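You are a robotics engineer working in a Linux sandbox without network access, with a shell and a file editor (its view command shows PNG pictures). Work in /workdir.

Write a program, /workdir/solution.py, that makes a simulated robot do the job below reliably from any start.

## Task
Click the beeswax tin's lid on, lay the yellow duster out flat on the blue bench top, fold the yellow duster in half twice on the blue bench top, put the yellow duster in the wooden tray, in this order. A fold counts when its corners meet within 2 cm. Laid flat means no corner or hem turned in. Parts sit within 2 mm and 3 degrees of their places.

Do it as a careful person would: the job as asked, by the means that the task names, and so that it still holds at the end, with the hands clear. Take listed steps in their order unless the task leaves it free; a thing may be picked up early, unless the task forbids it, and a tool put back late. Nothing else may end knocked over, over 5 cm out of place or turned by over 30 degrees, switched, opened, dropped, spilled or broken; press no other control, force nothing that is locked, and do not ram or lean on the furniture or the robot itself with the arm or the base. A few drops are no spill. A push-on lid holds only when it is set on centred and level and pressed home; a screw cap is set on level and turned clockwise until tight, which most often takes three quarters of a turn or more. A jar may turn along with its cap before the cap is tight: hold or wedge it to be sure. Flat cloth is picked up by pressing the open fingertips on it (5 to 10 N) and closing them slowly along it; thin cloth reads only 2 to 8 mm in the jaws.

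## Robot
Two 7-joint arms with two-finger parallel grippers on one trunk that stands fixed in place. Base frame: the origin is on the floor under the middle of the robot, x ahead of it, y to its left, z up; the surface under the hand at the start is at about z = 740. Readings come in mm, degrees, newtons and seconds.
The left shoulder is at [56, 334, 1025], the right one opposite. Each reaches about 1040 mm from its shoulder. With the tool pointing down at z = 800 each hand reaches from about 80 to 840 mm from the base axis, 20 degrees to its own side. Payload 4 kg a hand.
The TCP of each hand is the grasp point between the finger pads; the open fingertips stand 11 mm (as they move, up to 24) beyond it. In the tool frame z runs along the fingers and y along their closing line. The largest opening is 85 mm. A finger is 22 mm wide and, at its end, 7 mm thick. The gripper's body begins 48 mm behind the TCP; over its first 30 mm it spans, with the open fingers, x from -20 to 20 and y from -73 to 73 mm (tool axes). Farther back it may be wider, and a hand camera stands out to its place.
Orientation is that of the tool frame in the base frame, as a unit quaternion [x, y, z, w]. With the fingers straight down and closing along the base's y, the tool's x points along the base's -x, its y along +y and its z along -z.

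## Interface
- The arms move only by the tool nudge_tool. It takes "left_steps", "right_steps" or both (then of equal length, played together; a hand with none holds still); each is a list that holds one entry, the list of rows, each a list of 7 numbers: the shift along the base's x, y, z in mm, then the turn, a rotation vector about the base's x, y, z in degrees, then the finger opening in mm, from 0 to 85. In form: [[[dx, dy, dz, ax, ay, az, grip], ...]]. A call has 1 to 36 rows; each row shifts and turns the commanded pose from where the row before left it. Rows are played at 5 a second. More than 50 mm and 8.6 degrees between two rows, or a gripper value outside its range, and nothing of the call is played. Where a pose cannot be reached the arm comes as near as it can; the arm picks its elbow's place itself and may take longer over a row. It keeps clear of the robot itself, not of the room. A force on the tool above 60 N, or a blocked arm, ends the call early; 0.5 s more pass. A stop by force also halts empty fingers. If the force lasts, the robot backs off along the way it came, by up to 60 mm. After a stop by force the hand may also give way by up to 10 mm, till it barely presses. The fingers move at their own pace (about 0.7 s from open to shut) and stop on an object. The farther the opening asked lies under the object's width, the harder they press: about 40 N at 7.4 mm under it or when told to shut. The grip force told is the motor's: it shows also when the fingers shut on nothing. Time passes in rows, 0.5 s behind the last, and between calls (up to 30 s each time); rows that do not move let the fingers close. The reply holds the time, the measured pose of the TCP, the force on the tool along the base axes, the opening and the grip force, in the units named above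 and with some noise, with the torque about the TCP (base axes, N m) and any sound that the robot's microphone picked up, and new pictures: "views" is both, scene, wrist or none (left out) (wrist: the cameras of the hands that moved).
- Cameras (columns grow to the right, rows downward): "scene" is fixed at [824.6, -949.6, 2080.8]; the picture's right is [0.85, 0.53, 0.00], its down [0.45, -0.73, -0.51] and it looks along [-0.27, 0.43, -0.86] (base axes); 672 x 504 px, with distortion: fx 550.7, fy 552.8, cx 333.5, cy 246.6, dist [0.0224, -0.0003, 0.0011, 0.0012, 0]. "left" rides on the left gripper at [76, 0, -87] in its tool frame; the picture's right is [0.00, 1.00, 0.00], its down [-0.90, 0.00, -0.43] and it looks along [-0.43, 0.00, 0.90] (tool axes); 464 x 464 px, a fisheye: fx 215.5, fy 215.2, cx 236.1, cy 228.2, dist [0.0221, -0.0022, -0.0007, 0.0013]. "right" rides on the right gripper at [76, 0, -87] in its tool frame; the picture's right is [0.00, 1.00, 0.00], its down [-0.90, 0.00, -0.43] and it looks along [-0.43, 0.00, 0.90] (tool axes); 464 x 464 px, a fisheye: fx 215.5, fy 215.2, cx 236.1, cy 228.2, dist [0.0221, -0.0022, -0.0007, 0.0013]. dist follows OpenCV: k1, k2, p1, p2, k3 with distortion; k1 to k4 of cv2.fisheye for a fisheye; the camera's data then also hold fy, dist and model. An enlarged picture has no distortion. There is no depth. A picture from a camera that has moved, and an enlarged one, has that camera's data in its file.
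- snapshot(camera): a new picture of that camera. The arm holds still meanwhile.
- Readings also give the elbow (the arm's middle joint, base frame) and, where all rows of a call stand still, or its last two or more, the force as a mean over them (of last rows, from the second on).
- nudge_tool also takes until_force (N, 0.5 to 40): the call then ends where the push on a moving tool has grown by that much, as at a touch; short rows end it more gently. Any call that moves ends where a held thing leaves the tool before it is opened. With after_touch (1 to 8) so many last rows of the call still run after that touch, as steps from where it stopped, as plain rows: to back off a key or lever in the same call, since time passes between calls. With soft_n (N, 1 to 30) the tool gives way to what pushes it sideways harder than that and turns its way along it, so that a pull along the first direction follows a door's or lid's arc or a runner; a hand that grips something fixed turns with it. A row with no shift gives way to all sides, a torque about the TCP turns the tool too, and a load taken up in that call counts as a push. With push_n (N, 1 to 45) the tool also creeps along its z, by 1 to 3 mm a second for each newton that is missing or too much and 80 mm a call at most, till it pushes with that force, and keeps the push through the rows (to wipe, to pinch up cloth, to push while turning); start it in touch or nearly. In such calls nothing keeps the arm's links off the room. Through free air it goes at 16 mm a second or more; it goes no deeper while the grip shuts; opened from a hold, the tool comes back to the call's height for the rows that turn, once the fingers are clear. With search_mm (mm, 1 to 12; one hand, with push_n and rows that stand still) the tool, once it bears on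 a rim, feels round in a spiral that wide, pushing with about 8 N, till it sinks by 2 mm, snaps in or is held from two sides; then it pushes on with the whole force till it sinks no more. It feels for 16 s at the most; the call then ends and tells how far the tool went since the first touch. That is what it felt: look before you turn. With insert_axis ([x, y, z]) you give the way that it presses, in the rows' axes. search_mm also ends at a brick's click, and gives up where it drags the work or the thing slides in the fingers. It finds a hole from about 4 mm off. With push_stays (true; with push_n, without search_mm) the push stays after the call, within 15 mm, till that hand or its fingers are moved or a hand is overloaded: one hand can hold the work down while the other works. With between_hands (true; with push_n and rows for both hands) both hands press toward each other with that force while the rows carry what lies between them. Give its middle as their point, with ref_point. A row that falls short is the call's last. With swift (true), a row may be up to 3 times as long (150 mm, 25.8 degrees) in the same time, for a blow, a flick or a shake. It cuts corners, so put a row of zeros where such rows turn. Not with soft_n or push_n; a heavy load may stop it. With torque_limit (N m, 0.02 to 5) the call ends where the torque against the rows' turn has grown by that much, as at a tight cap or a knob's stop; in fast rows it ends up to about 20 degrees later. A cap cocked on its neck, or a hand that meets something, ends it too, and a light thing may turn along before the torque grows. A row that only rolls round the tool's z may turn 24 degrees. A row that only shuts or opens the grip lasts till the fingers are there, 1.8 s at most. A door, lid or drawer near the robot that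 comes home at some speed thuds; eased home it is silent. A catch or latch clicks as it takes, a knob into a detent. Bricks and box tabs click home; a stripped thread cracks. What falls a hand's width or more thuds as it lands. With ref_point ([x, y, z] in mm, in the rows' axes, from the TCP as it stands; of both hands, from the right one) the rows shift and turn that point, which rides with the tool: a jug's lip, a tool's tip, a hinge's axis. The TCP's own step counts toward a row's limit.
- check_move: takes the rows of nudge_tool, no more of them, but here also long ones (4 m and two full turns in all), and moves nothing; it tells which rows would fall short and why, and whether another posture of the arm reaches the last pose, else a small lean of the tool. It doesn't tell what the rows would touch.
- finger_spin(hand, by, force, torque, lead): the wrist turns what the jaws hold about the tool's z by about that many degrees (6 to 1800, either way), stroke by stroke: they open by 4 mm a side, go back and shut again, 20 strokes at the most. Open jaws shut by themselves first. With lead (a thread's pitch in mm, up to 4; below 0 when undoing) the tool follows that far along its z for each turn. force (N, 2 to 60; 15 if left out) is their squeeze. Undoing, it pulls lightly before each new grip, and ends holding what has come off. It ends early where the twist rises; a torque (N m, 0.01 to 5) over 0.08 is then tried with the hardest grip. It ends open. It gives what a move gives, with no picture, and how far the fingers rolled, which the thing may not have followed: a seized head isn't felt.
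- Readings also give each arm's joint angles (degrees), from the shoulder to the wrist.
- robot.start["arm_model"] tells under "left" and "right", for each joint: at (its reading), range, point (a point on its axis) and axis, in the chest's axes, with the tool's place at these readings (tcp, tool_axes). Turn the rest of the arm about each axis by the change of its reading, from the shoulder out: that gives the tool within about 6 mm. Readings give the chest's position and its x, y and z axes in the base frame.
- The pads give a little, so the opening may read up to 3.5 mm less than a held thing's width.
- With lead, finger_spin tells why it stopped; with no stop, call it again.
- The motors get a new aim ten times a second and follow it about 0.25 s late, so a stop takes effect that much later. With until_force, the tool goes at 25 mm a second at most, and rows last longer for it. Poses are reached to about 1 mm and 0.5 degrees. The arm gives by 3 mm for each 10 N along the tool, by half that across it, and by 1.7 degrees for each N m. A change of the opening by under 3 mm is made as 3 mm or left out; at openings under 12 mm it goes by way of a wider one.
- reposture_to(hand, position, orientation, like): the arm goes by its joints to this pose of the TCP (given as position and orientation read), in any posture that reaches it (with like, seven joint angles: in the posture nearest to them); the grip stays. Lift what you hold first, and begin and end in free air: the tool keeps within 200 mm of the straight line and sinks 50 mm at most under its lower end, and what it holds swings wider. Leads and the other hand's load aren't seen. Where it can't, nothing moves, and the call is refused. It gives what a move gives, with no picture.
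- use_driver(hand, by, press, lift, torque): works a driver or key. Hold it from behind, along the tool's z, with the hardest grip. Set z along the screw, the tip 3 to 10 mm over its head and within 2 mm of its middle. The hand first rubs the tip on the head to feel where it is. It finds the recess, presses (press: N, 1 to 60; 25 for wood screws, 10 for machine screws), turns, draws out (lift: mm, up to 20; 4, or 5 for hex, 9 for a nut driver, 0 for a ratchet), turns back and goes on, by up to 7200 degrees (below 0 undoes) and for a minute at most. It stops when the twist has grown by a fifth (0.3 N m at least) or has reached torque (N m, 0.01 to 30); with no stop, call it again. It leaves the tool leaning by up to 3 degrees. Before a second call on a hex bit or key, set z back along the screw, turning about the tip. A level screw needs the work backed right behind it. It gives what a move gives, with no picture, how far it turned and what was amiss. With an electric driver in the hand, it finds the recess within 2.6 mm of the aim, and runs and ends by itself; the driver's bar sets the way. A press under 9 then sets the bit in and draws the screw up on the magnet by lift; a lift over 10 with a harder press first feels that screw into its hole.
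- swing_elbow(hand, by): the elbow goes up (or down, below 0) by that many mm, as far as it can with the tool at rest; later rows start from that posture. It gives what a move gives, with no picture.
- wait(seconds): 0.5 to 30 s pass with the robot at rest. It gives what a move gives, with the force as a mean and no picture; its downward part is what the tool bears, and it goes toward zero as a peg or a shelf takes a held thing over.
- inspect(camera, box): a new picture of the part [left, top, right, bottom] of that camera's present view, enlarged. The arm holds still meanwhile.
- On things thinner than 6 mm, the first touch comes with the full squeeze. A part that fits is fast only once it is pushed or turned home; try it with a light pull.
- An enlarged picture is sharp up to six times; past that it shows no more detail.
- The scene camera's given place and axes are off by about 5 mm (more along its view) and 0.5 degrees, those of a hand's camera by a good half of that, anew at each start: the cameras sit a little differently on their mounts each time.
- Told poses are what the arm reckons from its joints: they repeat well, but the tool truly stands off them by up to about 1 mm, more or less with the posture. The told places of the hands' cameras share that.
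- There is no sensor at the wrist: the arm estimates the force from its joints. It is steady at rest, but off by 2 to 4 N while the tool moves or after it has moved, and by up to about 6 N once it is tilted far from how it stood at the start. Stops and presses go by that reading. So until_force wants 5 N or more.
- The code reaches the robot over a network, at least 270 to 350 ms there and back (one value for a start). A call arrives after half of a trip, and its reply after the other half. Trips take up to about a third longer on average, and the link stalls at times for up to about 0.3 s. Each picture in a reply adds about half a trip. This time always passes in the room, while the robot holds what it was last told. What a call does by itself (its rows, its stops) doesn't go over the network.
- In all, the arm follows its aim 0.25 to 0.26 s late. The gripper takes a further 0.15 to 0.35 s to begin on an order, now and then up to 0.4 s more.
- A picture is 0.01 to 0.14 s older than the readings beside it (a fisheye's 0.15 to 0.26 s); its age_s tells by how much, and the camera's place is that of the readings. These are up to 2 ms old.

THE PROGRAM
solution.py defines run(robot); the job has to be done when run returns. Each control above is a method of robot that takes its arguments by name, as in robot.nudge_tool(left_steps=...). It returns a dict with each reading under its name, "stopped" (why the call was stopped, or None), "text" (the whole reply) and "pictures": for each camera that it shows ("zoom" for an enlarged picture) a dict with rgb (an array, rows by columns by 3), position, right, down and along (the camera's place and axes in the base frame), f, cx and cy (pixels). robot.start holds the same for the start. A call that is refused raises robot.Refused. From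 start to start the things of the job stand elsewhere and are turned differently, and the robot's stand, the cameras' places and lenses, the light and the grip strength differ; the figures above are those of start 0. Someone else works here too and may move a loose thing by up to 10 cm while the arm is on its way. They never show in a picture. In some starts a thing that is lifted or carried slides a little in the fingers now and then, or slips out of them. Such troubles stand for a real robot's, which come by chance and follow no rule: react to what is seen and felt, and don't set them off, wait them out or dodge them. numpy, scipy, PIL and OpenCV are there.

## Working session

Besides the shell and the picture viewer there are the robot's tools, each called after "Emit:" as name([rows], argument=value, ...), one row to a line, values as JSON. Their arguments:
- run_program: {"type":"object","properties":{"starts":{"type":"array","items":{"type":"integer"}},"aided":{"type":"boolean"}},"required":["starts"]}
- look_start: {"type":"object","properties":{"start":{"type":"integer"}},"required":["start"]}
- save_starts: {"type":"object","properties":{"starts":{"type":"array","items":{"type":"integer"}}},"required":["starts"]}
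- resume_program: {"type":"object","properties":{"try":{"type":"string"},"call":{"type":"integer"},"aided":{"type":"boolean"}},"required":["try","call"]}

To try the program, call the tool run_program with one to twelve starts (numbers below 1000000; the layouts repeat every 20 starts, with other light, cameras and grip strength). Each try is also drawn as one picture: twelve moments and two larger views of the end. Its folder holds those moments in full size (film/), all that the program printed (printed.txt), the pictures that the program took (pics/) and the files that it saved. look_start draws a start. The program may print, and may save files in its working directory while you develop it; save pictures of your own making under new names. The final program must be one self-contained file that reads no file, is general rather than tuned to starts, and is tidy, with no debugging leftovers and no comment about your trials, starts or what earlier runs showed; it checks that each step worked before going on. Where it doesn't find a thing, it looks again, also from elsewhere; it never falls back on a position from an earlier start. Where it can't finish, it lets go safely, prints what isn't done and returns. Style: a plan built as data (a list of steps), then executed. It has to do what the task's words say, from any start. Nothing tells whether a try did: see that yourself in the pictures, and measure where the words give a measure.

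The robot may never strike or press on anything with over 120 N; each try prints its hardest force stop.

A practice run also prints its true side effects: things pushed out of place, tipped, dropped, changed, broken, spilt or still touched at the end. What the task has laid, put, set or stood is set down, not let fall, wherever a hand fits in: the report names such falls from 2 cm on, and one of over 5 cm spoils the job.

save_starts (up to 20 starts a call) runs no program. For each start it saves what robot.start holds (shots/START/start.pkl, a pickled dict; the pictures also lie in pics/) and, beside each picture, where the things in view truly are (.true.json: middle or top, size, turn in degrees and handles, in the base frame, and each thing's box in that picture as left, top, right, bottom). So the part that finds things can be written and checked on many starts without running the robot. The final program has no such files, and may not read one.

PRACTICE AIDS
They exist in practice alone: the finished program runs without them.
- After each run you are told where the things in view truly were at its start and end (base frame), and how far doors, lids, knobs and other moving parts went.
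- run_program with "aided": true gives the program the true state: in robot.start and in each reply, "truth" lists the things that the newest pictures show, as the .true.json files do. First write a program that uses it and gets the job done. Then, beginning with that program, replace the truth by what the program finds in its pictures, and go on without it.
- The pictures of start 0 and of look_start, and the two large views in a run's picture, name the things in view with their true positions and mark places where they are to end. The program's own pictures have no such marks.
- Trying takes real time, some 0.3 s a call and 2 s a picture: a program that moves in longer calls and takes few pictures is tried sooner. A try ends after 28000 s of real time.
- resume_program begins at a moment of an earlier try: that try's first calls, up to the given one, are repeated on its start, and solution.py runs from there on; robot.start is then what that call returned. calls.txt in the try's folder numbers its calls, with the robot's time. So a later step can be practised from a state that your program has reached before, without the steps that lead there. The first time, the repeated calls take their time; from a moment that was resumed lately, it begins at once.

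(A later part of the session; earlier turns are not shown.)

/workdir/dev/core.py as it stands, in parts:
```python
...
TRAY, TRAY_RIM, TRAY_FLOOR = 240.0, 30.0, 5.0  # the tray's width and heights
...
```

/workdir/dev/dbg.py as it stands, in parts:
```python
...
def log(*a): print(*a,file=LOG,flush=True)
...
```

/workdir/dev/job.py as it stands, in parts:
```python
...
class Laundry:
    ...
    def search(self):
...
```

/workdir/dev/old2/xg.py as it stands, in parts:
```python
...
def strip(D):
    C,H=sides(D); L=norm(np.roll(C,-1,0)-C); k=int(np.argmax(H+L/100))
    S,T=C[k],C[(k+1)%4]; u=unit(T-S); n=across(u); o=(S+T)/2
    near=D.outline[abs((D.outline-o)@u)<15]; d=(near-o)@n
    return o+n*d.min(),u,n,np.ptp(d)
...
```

Emit:
run_program(starts=[0,1,2,3,4,8,10,11,13,14,18,19], aided=true)

```text
start 0: the program ran to its end; ended at 992 s after 496 calls; force stops 0; side effects: none; picture: runs/042_start0/film.png
truly, at the start (base frame, mm): beeswax tin middle [400.0, 65.0, 754.0], turned -149.0 degrees; beeswax lid middle [342.0, 334.0, 745.0], turned -174.0 degrees; yellow duster middle [342.0, -72.0, 762.0], its own corners [[388.0, -55.0, 741.0], [457.0, -100.0, 750.0], [348.0, -43.0, 794.0], [301.0, -14.0, 741.0]], 21% lying open; blue bench top top [528.0, -60.0, 740.0], turned -90.0 degrees; duster tray top [391.0, -471.0, 745.0], turned -87.0 degrees; pink t-shirt middle [698.0, 376.0, 776.0], its own corners (two of the hem, then the upper outer ends) [[628.0, 373.0, 746.0], [689.0, 374.0, 746.0], [728.0, 279.0, 745.0], [641.0, 456.0, 749.0]], the middle of its top edge [783.0, 377.0, 747.0], 19% lying open; wash basket middle [693.0, 370.0, 777.0], turned -90.0 degrees
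truly, at the end (base frame, mm): beeswax tin middle [479.0, 60.0, 754.0], turned -160.0 degrees; beeswax lid middle [479.0, 60.0, 764.0], turned 53.0 degrees; yellow duster middle [390.0, -471.0, 751.0], its own corners [[450.0, -376.0, 755.0], [461.0, -385.0, 750.0], [464.0, -384.0, 749.0], [466.0, -398.0, 757.0]], 26% lying open; blue bench top top [528.0, -60.0, 740.0], turned -90.0 degrees; duster tray top [391.0, -471.0, 745.0], turned -87.0 degrees; wooden tray middle [391.0, -471.0, 755.0], turned -87.0 degrees; folded pink t-shirt middle [655.0, -484.0, 771.0], turned -89.0 degrees; folded pink t-shirt middle [665.0, -480.0, 750.0], turned -91.0 degrees; pink t-shirt middle [698.0, 376.0, 776.0], its own corners (two of the hem, then the upper outer ends) [[628.0, 373.0, 746.0], [689.0, 374.0, 746.0], [728.0, 279.0, 745.0], [641.0, 456.0, 749.0]], the middle of its top edge [783.0, 377.0, 747.0], 19% lying open; wash basket middle [693.0, 370.0, 777.0], turned -90.0 degrees
Done.

start 1: the program ran to its end; ended at 800 s after 423 calls; force stops 0; side effects: none; picture: runs/042_start1/film.png
truly, at the start (base frame, mm): beeswax tin middle [406.0, 381.0, 754.0], turned -22.0 degrees; beeswax lid middle [425.0, 507.0, 745.0], turned -43.0 degrees; yellow duster middle [431.0, -94.0, 761.0], its own corners [[470.0, -41.0, 741.0], [548.0, -124.0, 747.0], [393.0, -53.0, 784.0], [352.0, -20.0, 741.0]], 22% lying open; blue bench top top [628.0, -10.0, 740.0], turned -90.0 degrees; duster tray top [483.0, -326.0, 745.0], turned -95.0 degrees
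truly, at the end (base frame, mm): beeswax tin middle [407.0, 382.0, 754.0], turned -22.0 degrees; beeswax lid middle [407.0, 382.0, 764.0], turned -60.0 degrees; yellow duster middle [481.0, -324.0, 753.0], its own corners [[560.0, -252.0, 746.0], [562.0, -253.0, 749.0], [566.0, -257.0, 750.0], [563.0, -252.0, 751.0]], 23% lying open; blue bench top top [628.0, -10.0, 740.0], turned -90.0 degrees; duster tray top [483.0, -326.0, 745.0], turned -95.0 degrees; wooden tray middle [483.0, -326.0, 755.0], turned -95.0 degrees
Done.

start 2: the program ran to its end; ended at 905 s after 447 calls; force stops 0; side effects: none; picture: runs/042_start2/film.png
truly, at the start (base frame, mm): beeswax tin middle [595.0, 121.0, 754.0], turned 83.0 degrees; beeswax lid middle [478.0, 414.0, 745.0], turned -96.0 degrees; yellow duster middle [505.0, -71.0, 763.0], its own corners [[553.0, -32.0, 741.0], [623.0, -86.0, 752.0], [476.0, -38.0, 794.0], [430.0, 15.0, 741.0]], 21% lying open; blue bench top top [678.0, -60.0, 740.0], turned -90.0 degrees; duster tray top [531.0, -470.0, 745.0], turned -96.0 degrees
truly, at the end (base frame, mm): beeswax tin middle [598.0, 121.0, 754.0], turned 83.0 degrees; beeswax lid middle [598.0, 121.0, 764.0], turned -122.0 degrees; yellow duster middle [546.0, -113.0, 743.0], its own corners [[438.0, -283.0, 746.0], [398.0, 33.0, 741.0], [693.0, 57.0, 741.0], [700.0, -270.0, 741.0]], 80% lying open; blue bench top top [678.0, -60.0, 740.0], turned -90.0 degrees; duster tray top [531.0, -470.0, 745.0], turned -96.0 degrees; wooden tray middle [531.0, -470.0, 755.0], turned -96.0 degrees
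CAP

start 3: the program ran to its end; ended at 906 s after 455 calls; force stops 0; side effects: none; picture: runs/042_start3/film.png
truly, at the start (base frame, mm): beeswax tin middle [380.0, 350.0, 754.0], turned -36.0 degrees; beeswax lid middle [357.0, 452.0, 745.0], turned -20.0 degrees; yellow duster middle [407.0, -17.0, 760.0], its own corners [[459.0, 17.0, 741.0], [531.0, -26.0, 748.0], [340.0, 8.0, 783.0], [308.0, 40.0, 741.0]], 22% lying open; blue bench top top [578.0, -10.0, 740.0], turned -90.0 degrees; duster tray top [427.0, -437.0, 745.0], turned -91.0 degrees
truly, at the end (base frame, mm): beeswax tin middle [379.0, 350.0, 754.0], turned -36.0 degrees; beeswax lid middle [379.0, 350.0, 764.0], turned -41.0 degrees; yellow duster middle [488.0, 0.0, 752.0], its own corners [[526.0, -192.0, 745.0], [488.0, -3.0, 741.0], [511.0, 221.0, 741.0], [533.0, -81.0, 741.0]], 42% lying open; blue bench top top [578.0, -10.0, 740.0], turned -90.0 degrees; duster tray top [427.0, -437.0, 745.0], turned -91.0 degrees; wooden tray middle [427.0, -437.0, 755.0], turned -91.0 degrees; folded pink t-shirt middle [705.0, -435.0, 771.0], turned -89.0 degrees; folded pink t-shirt middle [715.0, -431.0, 750.0], turned -91.0 degrees
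CAP

start 4: the program ran to its end; ended at 589 s after 397 calls; force stops 0; side effects: none; picture: runs/042_start4/film.png
truly, at the start (base frame, mm): beeswax tin middle [323.0, 221.0, 754.0], turned -9.0 degrees; beeswax lid middle [322.0, 316.0, 745.0], turned -171.0 degrees; yellow duster middle [310.0, -59.0, 762.0], its own corners [[353.0, -1.0, 741.0], [420.0, -91.0, 743.0], [278.0, -15.0, 786.0], [219.0, 17.0, 756.0]], 21% lying open; blue bench top top [528.0, -60.0, 740.0], turned -90.0 degrees; duster tray top [388.0, -473.0, 745.0], turned -96.0 degrees; pink t-shirt middle [698.0, 375.0, 776.0], its own corners (two of the hem, then the upper outer ends) [[628.0, 373.0, 746.0], [689.0, 374.0, 746.0], [728.0, 279.0, 745.0], [641.0, 456.0, 749.0]], the middle of its top edge [783.0, 377.0, 747.0], 19% lying open; wash basket middle [693.0, 370.0, 777.0], turned -90.0 degrees
truly, at the end (base frame, mm): beeswax tin middle [323.0, 222.0, 754.0], turned -10.0 degrees; beeswax lid middle [323.0, 222.0, 764.0], turned -133.0 degrees; yellow duster middle [532.0, -53.0, 749.0], its own corners [[511.0, -118.0, 744.0], [510.0, 106.0, 745.0], [362.0, -128.0, 745.0], [603.0, -152.0, 741.0]], 54% lying open; blue bench top top [528.0, -60.0, 740.0], turned -90.0 degrees; duster tray top [388.0, -473.0, 745.0], turned -96.0 degrees; wooden tray middle [388.0, -473.0, 755.0], turned -96.0 degrees; folded pink t-shirt middle [655.0, -485.0, 771.0], turned -89.0 degrees; folded pink t-shirt middle [665.0, -481.0, 750.0], turned -91.0 degrees; pink t-shirt middle [698.0, 375.0, 776.0], its own corners (two of the hem, then the upper outer ends) [[628.0, 373.0, 746.0], [689.0, 374.0, 746.0], [728.0, 279.0, 745.0], [641.0, 456.0, 749.0]],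 the middle of its top edge [783.0, 377.0, 747.0], 19% lying open; wash basket middle [693.0, 370.0, 777.0], turned -90.0 degrees
hort of its goal
lay the duster out flat: an arm fell short of its goal
lay the duster out flat: an arm fell short of its goal
lay the duster out flat: an arm fell short of its goal
lay the duster out flat: an arm fell short of its goal
lay the duster out flat: an arm fell short of its goal
lay the duster out flat: an arm fell short of its goal
lay the duster out flat: an arm fell short of its goal
lay the duster out flat: an arm fell short of its goal
lay the duster out flat: an arm fell short of its goal
lay the duster out flat: an arm fell short of its goal
lay the duster out flat: an arm fell short of its goal
lay the duster out flat: an arm fell short of its goal
lay the duster out flat: an arm fell short of its goal
lay the duster out flat: an arm fell short of its goal
lay the duster out flat: an arm fell short of its goal
lay the duster out flat: an arm fell short of its goal
lay the duster out flat: an arm fell short of its goal
lay the duster out flat: an arm fell short of its goal
lay the duster out flat: an arm fell short of its goal
lay the duster out flat: an arm fell short of its goal
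lay the duster out flat: an arm fell short of its goal
lay the duster out flat: an arm fell short of its goal
lay the duster out flat: an arm fell short of its goal
lay the duster out flat: an arm fell short of its goal
lay the duster out flat: an arm fell short of its goal
lay the duster out flat: an arm fell short of its goal
lay the duster out flat: an arm fell short of its goal
lay the duster out flat: an arm fell short of its goal
lay the duster out flat: an arm fell short of its goal
lay the duster out flat: an arm fell short of its goal
lay the duster out flat: an arm fell short of its goal
lay the duster out flat: an arm fell short of its goal
lay the duster out flat: an arm fell short of its goal
lay the duster out flat: an arm fell short of its goal
lay the duster out flat: an arm fell short of its goal
lay the duster out flat: an arm fell short of its goal
lay the duster out flat: an arm fell short of its goal
lay the duster out flat: an arm fell short of its goal
lay the duster out flat: an arm fell short of its goal
lay the duster out flat: an arm fell short of its goal
lay the duster out flat: an arm fell short of its goal
lay the duster out flat: an arm fell short of its goal
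lay the duster out flat: an arm fell short of its goal
Not done: lay the duster out flat; fold the duster in half; fold the duster in half again; put the duster in the tray

start 8: the program ran to its end; ended at 903 s after 461 calls; force stops 0; side effects: none; picture: runs/042_start8/film.png
truly, at the start (base frame, mm): beeswax tin middle [420.0, 159.0, 754.0], turned -163.0 degrees; beeswax lid middle [379.0, 302.0, 745.0], turned 162.0 degrees; yellow duster middle [337.0, -4.0, 761.0], its own corners [[374.0, 42.0, 741.0], [456.0, -34.0, 750.0], [317.0, 27.0, 785.0], [254.0, 99.0, 741.0]], 22% lying open; blue bench top top [528.0, -10.0, 740.0], turned -90.0 degrees; duster tray top [380.0, -414.0, 745.0], turned -94.0 degrees; pink t-shirt middle [698.0, 426.0, 776.0], its own corners (two of the hem, then the upper outer ends) [[628.0, 423.0, 746.0], [689.0, 424.0, 746.0], [728.0, 329.0, 745.0], [641.0, 506.0, 749.0]], the middle of its top edge [783.0, 427.0, 747.0], 19% lying open; wash basket middle [693.0, 420.0, 777.0], turned -90.0 degrees; wooden tray middle [380.0, -414.0, 755.0], turned -94.0 degrees
truly, at the end (base frame, mm): beeswax tin middle [422.0, 157.0, 754.0], turned -162.0 degrees; beeswax lid middle [422.0, 157.0, 764.0], turned 98.0 degrees; yellow duster middle [559.0, -55.0, 744.0], its own corners [[698.0, -216.0, 741.0], [688.0, 84.0, 741.0], [398.0, 114.0, 744.0], [428.0, -195.0, 763.0]], 85% lying open; blue bench top top [528.0, -10.0, 740.0], turned -90.0 degrees; duster tray top [380.0, -414.0, 745.0], turned -94.0 degrees; wooden tray middle [380.0, -414.0, 755.0], turned -94.0 degrees; folded pink t-shirt middle [655.0, -434.0, 771.0], turned -89.0 degrees; folded pink t-shirt middle [665.0, -430.0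, 750.0], turned -91.0 degrees
CAP

start 10: the program ran to its end; ended at 690 s after 376 calls; force stops 0; side effects: none; picture: runs/042_start10/film.png
truly, at the start (base frame, mm): beeswax tin middle [369.0, 455.0, 754.0], turned 32.0 degrees; beeswax lid middle [380.0, 320.0, 745.0], turned 149.0 degrees; yellow duster middle [387.0, -122.0, 763.0], its own corners [[420.0, -77.0, 741.0], [500.0, -141.0, 741.0], [359.0, -85.0, 790.0], [350.0, -51.0, 741.0]], 21% lying open; blue bench top top [578.0, -60.0, 740.0], turned -90.0 degrees; duster tray top [414.0, -450.0, 745.0], turned -90.0 degrees; pink t-shirt middle [748.0, 376.0, 776.0], its own corners (two of the hem, then the upper outer ends) [[678.0, 373.0, 746.0], [739.0, 374.0, 746.0], [778.0, 279.0, 745.0], [691.0, 456.0, 749.0]], the middle of its top edge [833.0, 377.0, 747.0], 19% lying open; wash basket middle [743.0, 370.0, 777.0], turned -90.0 degrees
truly, at the end (base frame, mm): beeswax tin middle [370.0, 455.0, 754.0], turned 32.0 degrees; beeswax lid middle [370.0, 455.0, 764.0], turned 173.0 degrees; yellow duster middle [484.0, -114.0, 742.0], its own corners [[321.0, 47.0, 741.0], [324.0, -283.0, 750.0], [651.0, -277.0, 742.0], [647.0, 55.0, 742.0]], 98% lying open; blue bench top top [578.0, -60.0, 740.0], turned -90.0 degrees; duster tray top [414.0, -450.0, 745.0], turned -90.0 degrees; wooden tray middle [414.0, -450.0, 755.0], turned -90.0 degrees; folded pink t-shirt middle [705.0, -484.0, 771.0], turned -89.0 degrees; folded pink t-shirt middle [715.0, -480.0, 750.0], turned -91.0 degrees
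lay the duster out flat: the pinch did not take the cloth well
fold the duster in half: the hands cannot get at the duster
fold the duster in half: the hands cannot get at the duster
fold the duster in half: the hands cannot get at the duster
fold the duster in half: the hands cannot get at the duster
fold the duster in half: the hands cannot get at the duster
fold the duster in half: the hands cannot get at the duster
fold the duster in half: the hands cannot get at the duster
Not done: fold the duster in half; fold the duster in half again; put the duster in the tray

start 11: the program ran to its end; ended at 933 s after 477 calls; force stops 0; side effects: none; picture: runs/042_start11/film.png
truly, at the start (base frame, mm): beeswax tin middle [466.0, 39.0, 754.0], turned -71.0 degrees; beeswax lid middle [320.0, 204.0, 745.0], turned -135.0 degrees; yellow duster middle [312.0, -114.0, 760.0], its own corners [[363.0, -78.0, 741.0], [432.0, -148.0, 741.0], [239.0, -83.0, 774.0], [212.0, -52.0, 710.0]], 22% lying open; blue bench top top [528.0, -110.0, 740.0], turned -90.0 degrees; duster tray top [384.0, -520.0, 745.0], turned -85.0 degrees; pink t-shirt middle [698.0, 326.0, 776.0], its own corners (two of the hem, then the upper outer ends) [[628.0, 323.0, 746.0], [689.0, 324.0, 746.0], [728.0, 229.0, 745.0], [641.0, 406.0, 749.0]], the middle of its top edge [783.0, 327.0, 747.0], 19% lying open; wash basket middle [693.0, 320.0, 777.0], turned -90.0 degrees
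truly, at the end (base frame, mm): beeswax tin middle [469.0, 37.0, 754.0], turned -71.0 degrees; beeswax lid middle [469.0, 37.0, 764.0], turned 66.0 degrees; yellow duster middle [643.0, -136.0, 752.0], its own corners [[538.0, -323.0, 741.0], [629.0, -121.0, 755.0], [728.0, 49.0, 741.0], [635.0, -17.0, 764.0]], 39% lying open; blue bench top top [528.0, -110.0, 740.0], turned -90.0 degrees; duster tray top [384.0, -520.0, 745.0], turned -85.0 degrees; wooden tray middle [384.0, -520.0, 755.0], turned -85.0 degrees; folded pink t-shirt middle [655.0, -534.0, 771.0], turned -89.0 degrees; folded pink t-shirt middle [665.0, -530.0, 750.0], turned -91.0 degrees
click the tin's lid on: stopped in row 6 (left hand): the held thing left the tool; the commanded pose is now the measured one
click the tin's lid on: the tin or its lid is not where it was seen
click the tin's lid on: stopped in row 4 (left hand): the held thing left the tool; the commanded pose is now the measured one
CAP

start 13: the program ran to its end; ended at 665 s after 333 calls; force stops 0; side effects: none; picture: runs/042_start13/film.png
truly, at the start (base frame, mm): beeswax tin middle [530.0, 389.0, 754.0], turned 95.0 degrees; beeswax lid middle [590.0, 219.0, 745.0], turned 104.0 degrees; yellow duster middle [545.0, -94.0, 764.0], its own corners [[579.0, -31.0, 741.0], [656.0, -115.0, 741.0], [534.0, -68.0, 801.0], [489.0, -5.0, 743.0]], 20% lying open; blue bench top top [728.0, -10.0, 740.0], turned -90.0 degrees; duster tray top [575.0, -466.0, 745.0], turned -87.0 degrees
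truly, at the end (base frame, mm): beeswax tin middle [533.0, 387.0, 754.0], turned 96.0 degrees; beeswax lid middle [533.0, 387.0, 764.0], turned 125.0 degrees; yellow duster middle [586.0, -457.0, 753.0], its own corners [[678.0, -393.0, 746.0], [658.0, -377.0, 749.0], [662.0, -377.0, 747.0], [659.0, -379.0, 746.0]], 24% lying open; blue bench top top [728.0, -10.0, 740.0], turned -90.0 degrees; duster tray top [575.0, -466.0, 745.0], turned -87.0 degrees; wooden tray middle [575.0, -466.0, 755.0], turned -87.0 degrees
Done.

start 14: the program ran to its end; ended at 933 s after 476 calls; force stops 0; side effects: none; picture: runs/042_start14/film.png
truly, at the start (base frame, mm): beeswax tin middle [466.0, 183.0, 754.0], turned -140.0 degrees; beeswax lid middle [433.0, 377.0, 745.0], turned -174.0 degrees; yellow duster middle [469.0, -131.0, 762.0], its own corners [[509.0, -91.0, 741.0], [581.0, -162.0, 741.0], [440.0, -96.0, 791.0], [440.0, -51.0, 745.0]], 22% lying open; blue bench top top [678.0, -60.0, 740.0], turned -90.0 degrees; duster tray top [518.0, -420.0, 745.0], turned -90.0 degrees; wooden tray middle [518.0, -420.0, 755.0], turned -90.0 degrees
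truly, at the end (base frame, mm): beeswax tin middle [467.0, 182.0, 754.0], turned -140.0 degrees; beeswax lid middle [467.0, 182.0, 764.0], turned 158.0 degrees; yellow duster middle [511.0, -420.0, 754.0], its own corners [[417.0, -348.0, 746.0], [436.0, -343.0, 749.0], [430.0, -345.0, 750.0], [448.0, -344.0, 762.0]], 25% lying open; blue bench top top [678.0, -60.0, 740.0], turned -90.0 degrees; duster tray top [518.0, -420.0, 745.0], turned -90.0 degrees; wooden tray middle [518.0, -420.0, 755.0], turned -90.0 degrees
fold the duster in half: the pinch did not take the cloth well
Done.

start 18: the program ran to its end; ended at 970 s after 485 calls; force stops 0; side effects: none; picture: runs/042_start18/film.png
truly, at the start (base frame, mm): beeswax tin middle [479.0, 58.0, 754.0], turned -7.0 degrees; beeswax lid middle [373.0, 224.0, 745.0], turned 149.0 degrees; yellow duster middle [364.0, -115.0, 763.0], its own corners [[398.0, -60.0, 741.0], [469.0, -160.0, 741.0], [348.0, -73.0, 792.0], [336.0, -38.0, 741.0]], 21% lying open; blue bench top top [578.0, -60.0, 740.0], turned -90.0 degrees; duster tray top [415.0, -485.0, 745.0], turned -89.0 degrees; pink t-shirt middle [748.0, 375.0, 776.0], its own corners (two of the hem, then the upper outer ends) [[678.0, 373.0, 746.0], [739.0, 374.0, 746.0], [778.0, 279.0, 745.0], [691.0, 456.0, 749.0]], the middle of its top edge [833.0, 377.0, 747.0], 19% lying open; wash basket middle [743.0, 370.0, 777.0], turned -90.0 degrees
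truly, at the end (base frame, mm): beeswax tin middle [481.0, 58.0, 754.0], turned -6.0 degrees; beeswax lid middle [481.0, 58.0, 764.0], turned 90.0 degrees; yellow duster middle [419.0, -108.0, 747.0], its own corners [[332.0, -48.0, 743.0], [325.0, -52.0, 743.0], [353.0, -12.0, 741.0], [343.0, -33.0, 741.0]], 26% lying open; blue bench top top [578.0, -60.0, 740.0], turned -90.0 degrees; duster tray top [415.0, -485.0, 745.0], turned -89.0 degrees; wooden tray middle [415.0, -485.0, 755.0], turned -89.0 degrees; folded pink t-shirt middle [705.0, -485.0, 771.0], turned -89.0 degrees; folded pink t-shirt middle [715.0, -481.0, 750.0], turned -91.0 degrees
CAP

start 19: the program ran to its end; ended at 929 s after 475 calls; force stops 0; side effects: none; picture: runs/042_start19/film.png
truly, at the start (base frame, mm): beeswax tin middle [532.0, 132.0, 754.0], turned -60.0 degrees; beeswax lid middle [500.0, 338.0, 745.0], turned 3.0 degrees; yellow duster middle [554.0, -115.0, 760.0], its own corners [[596.0, -47.0, 741.0], [672.0, -145.0, 741.0], [540.0, -84.0, 791.0], [520.0, -50.0, 741.0]], 21% lying open; blue bench top top [728.0, -60.0, 740.0], turned -90.0 degrees; duster tray top [587.0, -475.0, 745.0], turned -97.0 degrees
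truly, at the end (base frame, mm): beeswax tin middle [534.0, 131.0, 754.0], turned -59.0 degrees; beeswax lid middle [534.0, 131.0, 764.0], turned -21.0 degrees; yellow duster middle [698.0, -88.0, 747.0], its own corners [[690.0, 33.0, 742.0], [583.0, -8.0, 741.0], [670.0, -317.0, 743.0], [628.0, -15.0, 752.0]], 43% lying open; blue bench top top [728.0, -60.0, 740.0], turned -90.0 degrees; duster tray top [587.0, -475.0, 745.0], turned -97.0 degrees; wooden tray middle [587.0, -475.0, 755.0], turned -97.0 degrees
CAP
```

```bash
cd /workdir/dev; ls ../runs | tail -12
```

```text
042_start0
042_start1
042_start10
042_start11
042_start13
042_start14
042_start18
042_start19
042_start2
042_start3
042_start4
042_start8
```

```bash
cd /workdir/dev; cat > sm.py <<'E'
import sys,re,glob
def summ(r):
    out=[]; t=0; cur=None; last=None; gaps=''
    for l in open(f'/workdir/runs/{r}/log.txt'):
        m=re.search(r' t=([\d.]+)',l)
        if m: t=float(m.group(1))
        if 'SEEN' in l:
            m=re.search(r'x(\d+)_look #(\d+) area (\S+) hemmed (\S+) flaps (\[.*?\]) flat (\d) once (\d) twice (\d) \[(.*?)\]',l)
            cur=f"{int(m[1]):2d} #{m[2]} t{t:.0f} A{m[3]} h{m[4]} {m[6]}{m[7]}{m[8]} fl{m[5].replace(' ','')} s{','.join('%.0f'%float(v) for v in m[9].split())}"; out.append(cur); want=True
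        elif 'cloth [[' in l and out:
            d=l.split('DIST')[1].strip().replace(' ',''); o=re.search(r'open (\S+)',l)[1]
            if want: out[-1]+=f' | o{o} {d}'; want=False
        elif 'IN TRAY True' in l: out.append('   IN TRAY'); want=True
        elif 'VARIANT' in l: out[-1]+=' '+l.split()[1].upper()
        elif 'CARRY' in l and out:
            n=l.count('bite'); w=re.search(r'width (\d+)',l)[1]; ov='True' in l
            out[-1]+=f" => {'hem'+w if int(w) else ('two' if n==2 else 'tip')}{'^' if ov else ''} tn{re.search(r'turn (\S+)',l)[1]}"; hands=[h[0] for h in ('left','right') if h+' bite' in l]; gaps=''; mark=len(out[-1])
        elif l.startswith('[pinch]') and out:
            g=dict(zip('lr',re.findall(r' g(\S+)',l))); out[-1]=out[-1][:mark]+' g'+' '.join(f"{g[h].split('/')[0]}/{float(g[h].split('/')[1]):.0f}" for h in hands)
        elif 'SETBACK' in l:
            s=' !'+l.split('Setback:')[-1].strip()[:40]
            if not out: out.append('')
            if not out[-1].endswith(s): out[-1]+=s
        elif 'left the tool' in l and out: out[-1]+=' LEFT'
    print('=====',r); print('\n'.join(out))
for a in sys.argv[1:]:
    for d in sorted(glob.glob(f'/workdir/runs/{a}'),key=lambda d:int(d.split('start')[-1])): summ(d.split('/')[-1])
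E
python3 sm.py '042_start[0-3]' 042_start4 042_start8
```

```text
===== 042_start0
 1 #52 t82 A0.22 h0.50 000 fl[60] s171,178,119,144 | o0.21 [83,131,77,96,67,178] => tip tn0 g4.1/40
 2 #72 t127 A0.27 h0.62 000 fl[36] s274,161,206,97 | o0.27 [36,294,134,140,266,169] => hem165 tn24 g4.3/40 4.8/12
 3 #89 t158 A0.37 h0.66 000 fl[14] s130,226,300,152 | o0.35 [30,186,230,273,174,302] => tip tn36 g4.8/21
 4 #107 t194 A0.40 h0.38 000 fl[] s296,126,254,154 | o0.38 [27,274,12,275,268,283] => tip^ tn-19 g6.0/19
 5 #123 t227 A0.40 h0.34 000 fl[55,36] s331,97,316,109 | o0.39 [29,256,30,306,278,283] => tip tn42 g3.2/16
 6 #139 t262 A0.64 h0.77 000 fl[] s325,176,333,217 | o0.62 [218,291,162,329,181,449] => hem285 tn-23 g2.0/40 2.4/40
 7 #156 t294 A0.96 h0.91 000 fl[] s311,320,330,322 | o0.92 [323,330,322,313,451,460] => hem285 tn0 g2.4/18 2.4/40
 8 #175 t333 A1.00 h1.00 000 fl[] s338,333,336,293 | o0.97 [296,336,336,335,471,450] => hem273 tn2 g3.2/40 2.4/40
 9 #193 t378 A1.01 h1.00 000 fl[] s335,328,329,308 | o0.97 [320,328,330,335,467,461] => hem281 tn-3 g2.8/15 2.4/40
10 #211 t417 A0.91 h1.00 000 fl[] s336,283,326,303 | o0.88 [303,329,286,336,442,447] => hem289 tn-2 g2.8/10 2.4/39
11 #228 t450 A0.93 h0.90 000 fl[] s330,317,334,291 | o0.89 [293,335,320,326,447,455] => hem285 tn-4 g2.4/40 2.4/40
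12 #247 t488 A0.95 h0.99 000 fl[] s337,292,330,322 | o0.92 [323,332,296,338,455,456] => hem270 tn-91 g2.4/40 2.4/40
13 #266 t534 A0.98 h1.00 000 fl[] s333,329,323,297 | o0.94 [324,337,334,300,451,464] => hem279 tn-2 g2.4/40 2.4/40
14 #284 t574 A0.97 h1.00 000 fl[] s330,320,326,300 | o0.93 [330,324,334,303,453,461] => hem282 tn87 g2.4/40 2.4/40
15 #302 t611 A0.85 h0.89 000 fl[] s335,267,334,286 | o0.83 [301,336,269,320,443,426] => hem289 tn1 g2.4/40 2.4/40
16 #321 t650 A1.01 h1.00 100 fl[] s334,326,331,320 | o0.97 [319,335,330,336,471,462] => two^ tn-0 g2.4/40 4.1/10
17 #344 t700 A0.53 h0.63 000 fl[41,27,18] s320,145,336,181 | o0.49 [41,324,19,324,342,306] => hem285 tn2 g2.4/40 3.2/12
18 #361 t734 A0.51 h0.60 000 fl[14] s343,112,258,259 | o0.49 [226,309,46,309,345,300] => tip^ tn-93 g8.8/38
19 #377 t768 A0.35 h0.62 000 fl[30,30,20,19] s301,60,316,171 | o0.35 [55,302,39,259,290,275] => hem262 tn-2 g2.4/39 4.1/25
20 #394 t801 A0.57 h0.86 000 fl[64,28,11] s329,298,132,204 | o0.55 [318,329,37,303,330,294] => hem265 tn-59 g2.4/10 2.8/11
21 #410 t838 A0.91 h0.90 000 fl[] s326,298,319,303 | o0.87 [323,304,328,297,450,435] => hem285 tn-3 g2.4/40 2.4/40
22 #427 t872 A1.02 h1.00 100 fl[] s329,323,330,333 | o0.98 [334,335,332,326,475,463] => two^ tn1 g3.2/40 3.2/40
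23 #451 t913 A0.48 h0.68 010 fl[10] s339,144,346,150 | o0.47 [336,5,333,11,340,329] TWO => two^ tn-91 g6.9/17 3.2/40
24 #472 t954 A0.27 h0.54 001 fl[21] s150,164,164,184 | o0.26 [31,5,12,26,35,9] => tip^ tn-85 g11.2/39
   IN TRAY | o0.26 [15,3,16,27,17,16]
===== 042_start1
 1 #49 t77 A0.24 h0.47 000 fl[43] s201,167,132,164 | o0.22 [114,174,68,120,89,222] => tip tn-5 g9.6/43
 2 #67 t114 A0.28 h0.49 000 fl[43] s286,26,282,95 | o0.27 [146,267,87,178,131,292] => tip tn-40 g9.0/43
 3 #85 t148 A0.29 h0.40 000 fl[32] s263,174,164,95 | o0.28 [153,260,69,90,121,205] => tip tn14 g2.6/43
 4 #101 t181 A0.59 h0.70 000 fl[14] s319,98,328,192 | o0.57 [320,276,150,132,171,398] => hem193 tn21 g6.1/32 2.9/10
 5 #117 t212 A0.84 h0.96 000 fl[] s293,302,321,233 | o0.79 [319,296,276,228,426,358] => hem258 tn-4 g2.9/14 2.9/10
 6 #133 t243 A1.01 h0.96 100 fl[] s333,335,326,317 | o0.95 [320,330,333,318,467,453] => two^ tn1 g3.2/43 2.9/43
 7 #155 t278 A0.53 h0.70 000 fl[41] s333,163,322,166 | o0.51 [334,31,333,33,344,326] => hem289 tn-1 g2.9/43 2.9/42
 8 #177 t319 A0.42 h0.66 000 fl[16] s353,134,344,112 | o0.39 [320,29,329,31,332,318] => hem249 tn4 g2.9/43 10.2/36
 9 #195 t354 A0.92 h0.81 000 fl[] s317,299,328,298 | o0.86 [324,279,318,292,434,425] => hem281 tn-7 g2.6/43 2.6/42
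10 #213 t391 A0.97 h0.95 000 fl[] s334,304,326,314 | o0.93 [323,304,337,315,461,444] => hem293 tn-7 g2.6/43 2.9/14
11 #231 t428 A0.98 h1.00 000 fl[] s333,298,335,323 | o0.93 [333,296,332,323,455,453] => hem293 tn4 g2.6/42 2.6/43
12 #249 t462 A0.98 h0.94 000 fl[] s337,319,311,326 | o0.93 [308,320,337,328,467,446] => hem293 tn-1 g2.6/43 2.6/43
13 #268 t499 A0.94 h0.87 000 fl[] s314,312,334,324 | o0.89 [333,309,315,324,458,447] => hem289 tn3 g2.9/10 2.6/43
14 #286 t536 A0.91 h0.96 000 fl[] s337,311,315,295 | o0.87 [313,310,336,296,449,439] => hem277 tn94 g6.4/16 2.6/43
15 #304 t576 A0.99 h0.82 000 fl[] s318,334,334,322 | o0.94 [325,332,334,317,463,462] => hem289 tn2 g2.6/43 2.9/10
16 #322 t612 A0.94 h0.95 000 fl[] s335,299,331,309 | o0.91 [308,328,299,334,452,446] => hem289 tn-0 g2.6/17 2.6/44
17 #340 t647 A1.02 h0.89 000 fl[] s328,334,338,332 | o0.97 [328,334,333,327,469,466] => hem289 tn-1 g2.6/43 2.6/43
18 #358 t683 A1.04 h1.00 100 fl[] s338,332,331,325 | o0.99 [322,330,331,336,467,467] => two^ tn2 g2.6/43 3.2/44
19 #380 t719 A0.51 h0.68 010 fl[] s339,143,348,164 | o0.49 [5,335,5,337,337,335] SLANT => tip^ tn-90 g3.8/12
20 #398 t754 A0.27 h0.54 001 fl[] s166,150,162,170 | o0.26 [9,2,2,11,9,3] => tip^ tn-99 g6.1/14
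   IN TRAY | o0.23 [4,6,6,6,9,2]
===== 042_start2
 1 #48 t75 A0.22 h0.41 000 fl[56,25] s191,174,99,175 | o0.21 [89,160,88,132,94,218] => tip tn-66 g4.3/28
 2 #66 t109 A0.59 h0.46 000 fl[] s250,302,317,150 | o0.55 [276,280,182,162,28,402] => tip^ tn7 g2.3/28
 3 #84 t144 A0.56 h0.55 000 fl[100,36] s254,128,304,218 | o0.53 [56,136,166,232,85,266] => tip tn-50 g3.2/28
 4 #104 t184 A0.31 h0.61 000 fl[57] s221,129,260,130 | o0.3 [143,64,110,300,194,171] => tip tn35 g4.1/20
 5 #120 t218 A0.57 h0.53 000 fl[108] s233,165,328,187 | o0.53 [94,147,243,293,55,369] => tip tn10 g4.1/28
 6 #138 t256 A0.50 h0.73 000 fl[17] s303,183,329,84 | o0.48 [236,243,139,171,150,362] => tip^ tn4 g3.2/28
 7 #156 t292 A0.50 h0.65 000 fl[83,30] s252,288,60,361 | o0.47 [225,263,246,122,147,328] => hem209 tn25 g6.1/10 2.3/27
 8 #172 t323 A0.55 h0.82 000 fl[55,51] s249,320,203,245 | o0.54 [201,324,248,241,300,403] => tip tn-104 g2.0/28
 9 #191 t362 A0.34 h0.50 000 fl[48] s299,34,319,79 | o0.32 [251,122,68,309,325,89] => tip tn150 g5.5/18
10 #209 t398 A0.27 h0.45 000 fl[66,37,35] s195,198,129,200 | o0.26 [194,178,185,269,193,88] => tip tn2 g2.9/12
11 #225 t432 A0.36 h0.62 000 fl[41,34,19] s347,93,368,38 | o0.35 [285,156,113,307,378,45] => tip tn-26 g8.1/21
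12 #241 t466 A0.38 h0.63 000 fl[38,26,26,14] s334,120,390,34 | o0.38 [298,140,116,305,400,32] => tip tn-8 g2.0/28
13 #259 t505 A0.36 h0.34 000 fl[63] s312,49,359,138 | o0.35 [76,266,284,71,285,19] => tip tn-120 g4.1/10
14 #274 t542 A0.25 h0.73 000 fl[37,23,22,19] s200,179,172,98 | o0.24 [193,212,100,103,190,192] => tip tn125 g13.6/17
15 #289 t575 A0.30 h0.72 000 fl[34,29,12] s256,76,296,57 | o0.29 [125,83,79,257,189,162] => tip tn40 g7.5/23
16 #305 t606 A0.38 h0.45 000 fl[30] s53,356,129,312 | o0.37 [222,123,70,260,314,117] => tip tn131 g3.5/11
17 #321 t639 A0.37 h0.34 000 fl[30,15] s344,163,264,90 | o0.37 [119,243,91,272,362,154] => tip tn-26 g5.2/14
18 #337 t675 A0.30 h0.29 000 fl[31,23] s375,51,354,80 | o0.3 [127,250,146,231,376,106] => tip tn-25 g3.5/28
19 #357 t718 A0.32 h0.27 000 fl[28,20] s360,42,361,80 | o0.32 [143,226,115,259,369,117] => tip tn-20 g2.3/28
20 #375 t757 A0.35 h0.50 000 fl[35] s398,79,346,91 | o0.33 [150,242,116,277,391,127] => tip tn42 g2.0/27
21 #393 t795 A0.42 h0.71 000 fl[17,11] s385,66,381,46 | o0.41 [323,106,204,218,412,142] => tip^ tn-1 g4.3/13
22 #409 t828 A0.54 h0.73 000 fl[94,86,28] s280,131,326,245 | o0.51 [245,320,249,128,373,181] => hem277 tn-41 g2.9/28 2.9/28
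23 #428 t867 A0.95 h0.80 000 fl[] s327,318,317,312 | o0.91 [318,310,327,326,463,443] => hem271 tn93 g2.9/28 2.3/28
24 #447 t902 A0.83 h0.97 000 fl[] s318,263,325,295 | o0.8 [319,296,327,262,425,428]
===== 042_start3
 1 #47 t76 A0.23 h0.51 000 fl[45,15] s170,170,106,196 | o0.22 [84,197,62,153,127,233] => tip tn97 g3.9/26
 2 #65 t111 A0.48 h0.44 000 fl[90] s319,167,361,83 | o0.44 [273,302,119,136,35,403] => tip tn-40 g2.8/26
 3 #83 t149 A0.39 h0.40 000 fl[] s369,69,268,222 | o0.37 [208,218,208,170,358,58] => tip tn-25 g3.9/15
 4 #99 t180 A0.59 h0.42 000 fl[] s366,145,348,85 | o0.55 [243,181,186,252,407,23] => tip^ tn1 g2.3/26
 5 #117 t217 A0.42 h0.60 000 fl[68,41,38] s360,81,372,55 | o0.39 [135,193,228,110,318,36] => tip tn-31 g2.3/26
 6 #135 t255 A0.42 h0.31 000 fl[34] s306,80,397,107 | o0.4 [251,126,229,148,369,108] => tip tn-13 g3.7/10
 7 #151 t288 A0.41 h0.27 000 fl[32] s326,75,392,91 | o0.39 [229,137,220,145,360,89] => tip tn-23 g3.2/25
 8 #171 t326 A0.31 h0.30 000 fl[28,20] s306,67,303,93 | o0.3 [173,128,218,84,285,130] => tip tn-93 g10.3/24
 9 #187 t360 A0.40 h0.61 000 fl[26] s408,31,422,14 | o0.38 [244,215,297,207,416,87] => tip^ tn-59 g3.2/21
10 #205 t399 A0.34 h0.51 000 fl[21,19] s365,54,351,38 | o0.33 [128,213,187,147,320,26] => tip tn-43 g6.0/15
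11 #223 t434 A0.32 h0.50 000 fl[25] s351,67,341,17 | o0.31 [136,220,169,219,355,103] => tip tn98 g4.8/14
12 #239 t468 A0.42 h0.45 000 fl[22] s322,81,258,212 | o0.39 [40,255,167,221,289,182] => tip^ tn-23 g2.8/25
13 #255 t501 A0.45 h0.61 000 fl[71,15] s322,52,354,142 | o0.43 [98,283,202,174,340,175] => tip tn23 g2.3/25
14 #273 t536 A0.48 h0.62 000 fl[] s437,123,387,27 | o0.46 [305,163,248,209,450,136] => tip^ tn3 g3.2/10
15 #289 t570 A0.43 h0.50 000 fl[64] s355,233,317,50 | o0.41 [142,243,286,191,362,88] => tip tn19 g2.1/26
16 #307 t607 A0.31 h0.63 000 fl[37,28,13] s410,49,389,18 | o0.3 [297,196,211,203,411,128] => tip tn2 g6.4/11
17 #323 t638 A0.38 h0.45 000 fl[75,25] s392,193,295,38 | o0.37 [211,222,292,153,399,72] => tip tn21 g2.1/26
18 #339 t670 A0.37 h0.80 000 fl[] s382,160,254,126 | o0.37 [255,132,194,214,379,65] => tip tn-63 g9.2/22
19 #355 t701 A0.41 h0.53 000 fl[29] s439,90,362,55 | o0.39 [178,262,208,230,427,113] => tip tn13 g4.8/11
20 #371 t734 A0.44 h0.57 000 fl[24,21,20] s428,38,454,26 | o0.42 [262,276,278,239,448,24] => tip tn-25 g3.2/25
21 #389 t771 A0.31 h0.52 000 fl[22,20] s426,148,339,35 | o0.3 [226,217,223,211,432,29] => tip tn16 g4.4/11
22 #405 t804 A0.31 h0.51 000 fl[15] s324,44,406,138 | o0.32 [276,176,172,276,446,19] => tip tn15 g8.1/23
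23 #421 t835 A0.39 h0.55 000 fl[23] s343,156,301,105 | o0.37 [240,159,207,212,398,90] => tip tn1 g3.2/26
24 #439 t872 A0.34 h0.51 000 fl[19] s366,25,419,116 | o0.33 [226,185,202,209,404,17] => tip tn8 g4.8/11
25 #455 t903 A0.43 h0.70 000 fl[54,28] s388,79,415,22 | o0.42 [193,225,303,111,413,90]
===== 042_start4
 !the lid slid in the jaws
 1 #68 t103 A0.23 h0.60 000 fl[52] s201,164,126,149 | o0.21 [112,167,74,136,89,229] => tip tn101 g6.4/22
 2 #84 t136 A0.63 h0.68 000 fl[] s95,314,297,345 | o0.59 [162,305,313,236,192,383] => hem280 tn60 g2.5/37 2.5/37
 3 #102 t172 A1.04 h1.00 100 fl[] s339,341,334,318 | o0.98 [334,315,335,335,465,468] => two^ tn-1 g2.5/37 2.8/37
 4 #126 t213 A0.53 h0.68 010 fl[14,11] s338,151,340,162 | o0.51 [334,16,338,15,345,327] TWO => two^ tn-91 g3.9/32 3.9/37
 5 #147 t255 A0.27 h0.53 001 fl[] s163,164,162,173 | o0.26 [25,19,6,7,10,23] => hem113 tn-86 g6.4/13 8.4/32
 6 #162 t289 A0.28 h0.58 000 fl[] s187,141,158,162 | o0.27 [153,54,128,2,128,153] => hem117 tn3 g4.8/37 8.1/35
 7 #177 t323 A0.27 h0.53 000 fl[] s178,123,165,165 | o0.26 [157,55,136,5,138,153] => hem117 tn-95 g7.6/16 2.5/36 !an arm fell short of its goal
 8 #199 t361 A0.53 h0.59 000 fl[] s195,308,167,296 | o0.5 [308,168,126,206,304,234] => tip^ tn38 g2.5/10 !an arm fell short of its goal
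===== 042_start8
 1 #50 t78 A0.23 h0.55 000 fl[52,26,13] s196,167,125,170 | o0.22 [112,156,105,133,74,242] => tip tn-10 g2.7/26
 2 #68 t116 A0.30 h0.52 000 fl[27,14,11] s258,126,278,99 | o0.28 [114,261,134,180,281,129] => tip tn42 g2.3/26
 3 #88 t154 A0.46 h0.37 000 fl[] s350,74,331,164 | o0.42 [101,212,144,251,309,155] => tip^ tn52 g2.7/26
 4 #104 t186 A0.42 h0.78 000 fl[61,42,34] s310,76,312,81 | o0.39 [135,133,187,200,154,287] => hem113 tn-51 g11.0/25 8.4/26
 5 #120 t220 A0.39 h0.85 000 fl[73] s101,276,202,267 | o0.37 [135,198,162,269,108,347] => tip tn53 g2.3/25
 6 #137 t253 A0.61 h0.65 000 fl[] s342,277,293,94 | o0.57 [239,65,264,275,248,315] => tip^ tn8 g2.3/26
 7 #155 t290 A0.46 h0.71 000 fl[33] s336,89,362,89 | o0.42 [202,65,256,116,142,315] => tip tn64 g2.7/25
 8 #173 t326 A0.47 h0.63 000 fl[] s342,92,276,130 | o0.43 [203,219,150,221,73,321] => tip^ tn-20 g5.7/15
 9 #189 t355 A0.41 h0.26 000 fl[88,47,11] s292,54,312,163 | o0.38 [119,60,231,120,123,238] => tip tn-2 g5.3/13
10 #205 t386 A0.48 h0.31 000 fl[68] s220,147,262,226 | o0.44 [120,70,231,176,68,293] => tip tn-5 g11.8/25
11 #221 t418 A0.40 h0.48 000 fl[41,17] s354,50,334,142 | o0.38 [91,180,244,250,125,341] => tip tn93 g2.3/10
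12 #237 t450 A0.52 h0.52 000 fl[] s422,71,395,93 | o0.5 [188,303,249,215,459,120] => tip^ tn8 g12.2/19
13 #253 t481 A0.50 h0.40 000 fl[85,66] s436,31,412,65 | o0.47 [265,203,214,214,425,82] => tip tn-1 g3.0/26
14 #271 t516 A0.52 h0.48 000 fl[17,14] s402,169,332,65 | o0.48 [210,255,312,150,434,168] => tip^ tn3 g2.3/26
15 #289 t551 A0.41 h0.90 000 fl[43,37,34,32] s356,74,375,55 | o0.38 [295,89,172,277,382,119] => tip tn-43 g2.3/26
16 #305 t584 A0.49 h0.49 000 fl[16] s366,107,362,116 | o0.45 [230,177,237,167,90,395] => tip^ tn-3 g2.7/26
17 #323 t617 A0.58 h0.62 000 fl[108,33] s270,316,57,305 | o0.54 [218,258,222,94,139,276] => tip tn-73 g2.3/26
18 #341 t653 A0.42 h0.57 000 fl[37,21,15] s393,48,391,40 | o0.4 [173,216,271,149,382,127] => tip tn-108 g2.3/26
19 #359 t692 A0.33 h0.56 000 fl[63,50,50,47,29,16] s310,172,242,121 | o0.32 [226,106,190,147,292,95] => tip tn24 g6.8/4
20 #379 t737 A0.41 h0.63 000 fl[] s354,26,292,202 | o0.39 [89,227,286,162,283,98] => tip^ tn-19 g4.9/16
21 #396 t772 A0.41 h0.48 000 fl[32,23] s358,115,306,51 | o0.39 [105,202,170,95,264,84] => tip tn10 g4.6/25
22 #412 t805 A0.44 h0.50 000 fl[31,24] s413,56,407,13 | o0.42 [195,250,238,194,388,16] => tip tn-29 g4.2/15
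23 #428 t836 A0.48 h0.89 000 fl[50] s449,76,396,35 | o0.46 [179,279,317,181,441,171] => hem273 tn16 g2.3/26 3.0/26
24 #443 t865 A0.94 h1.00 000 fl[] s323,271,318,317 | o0.89 [309,312,296,271,460,373] => hem237 tn6 g2.3/26 2.3/26
25 #461 t901 A0.92 h0.88 000 fl[] s330,271,321,290 | o0.85 [300,292,311,272,446,382]
```

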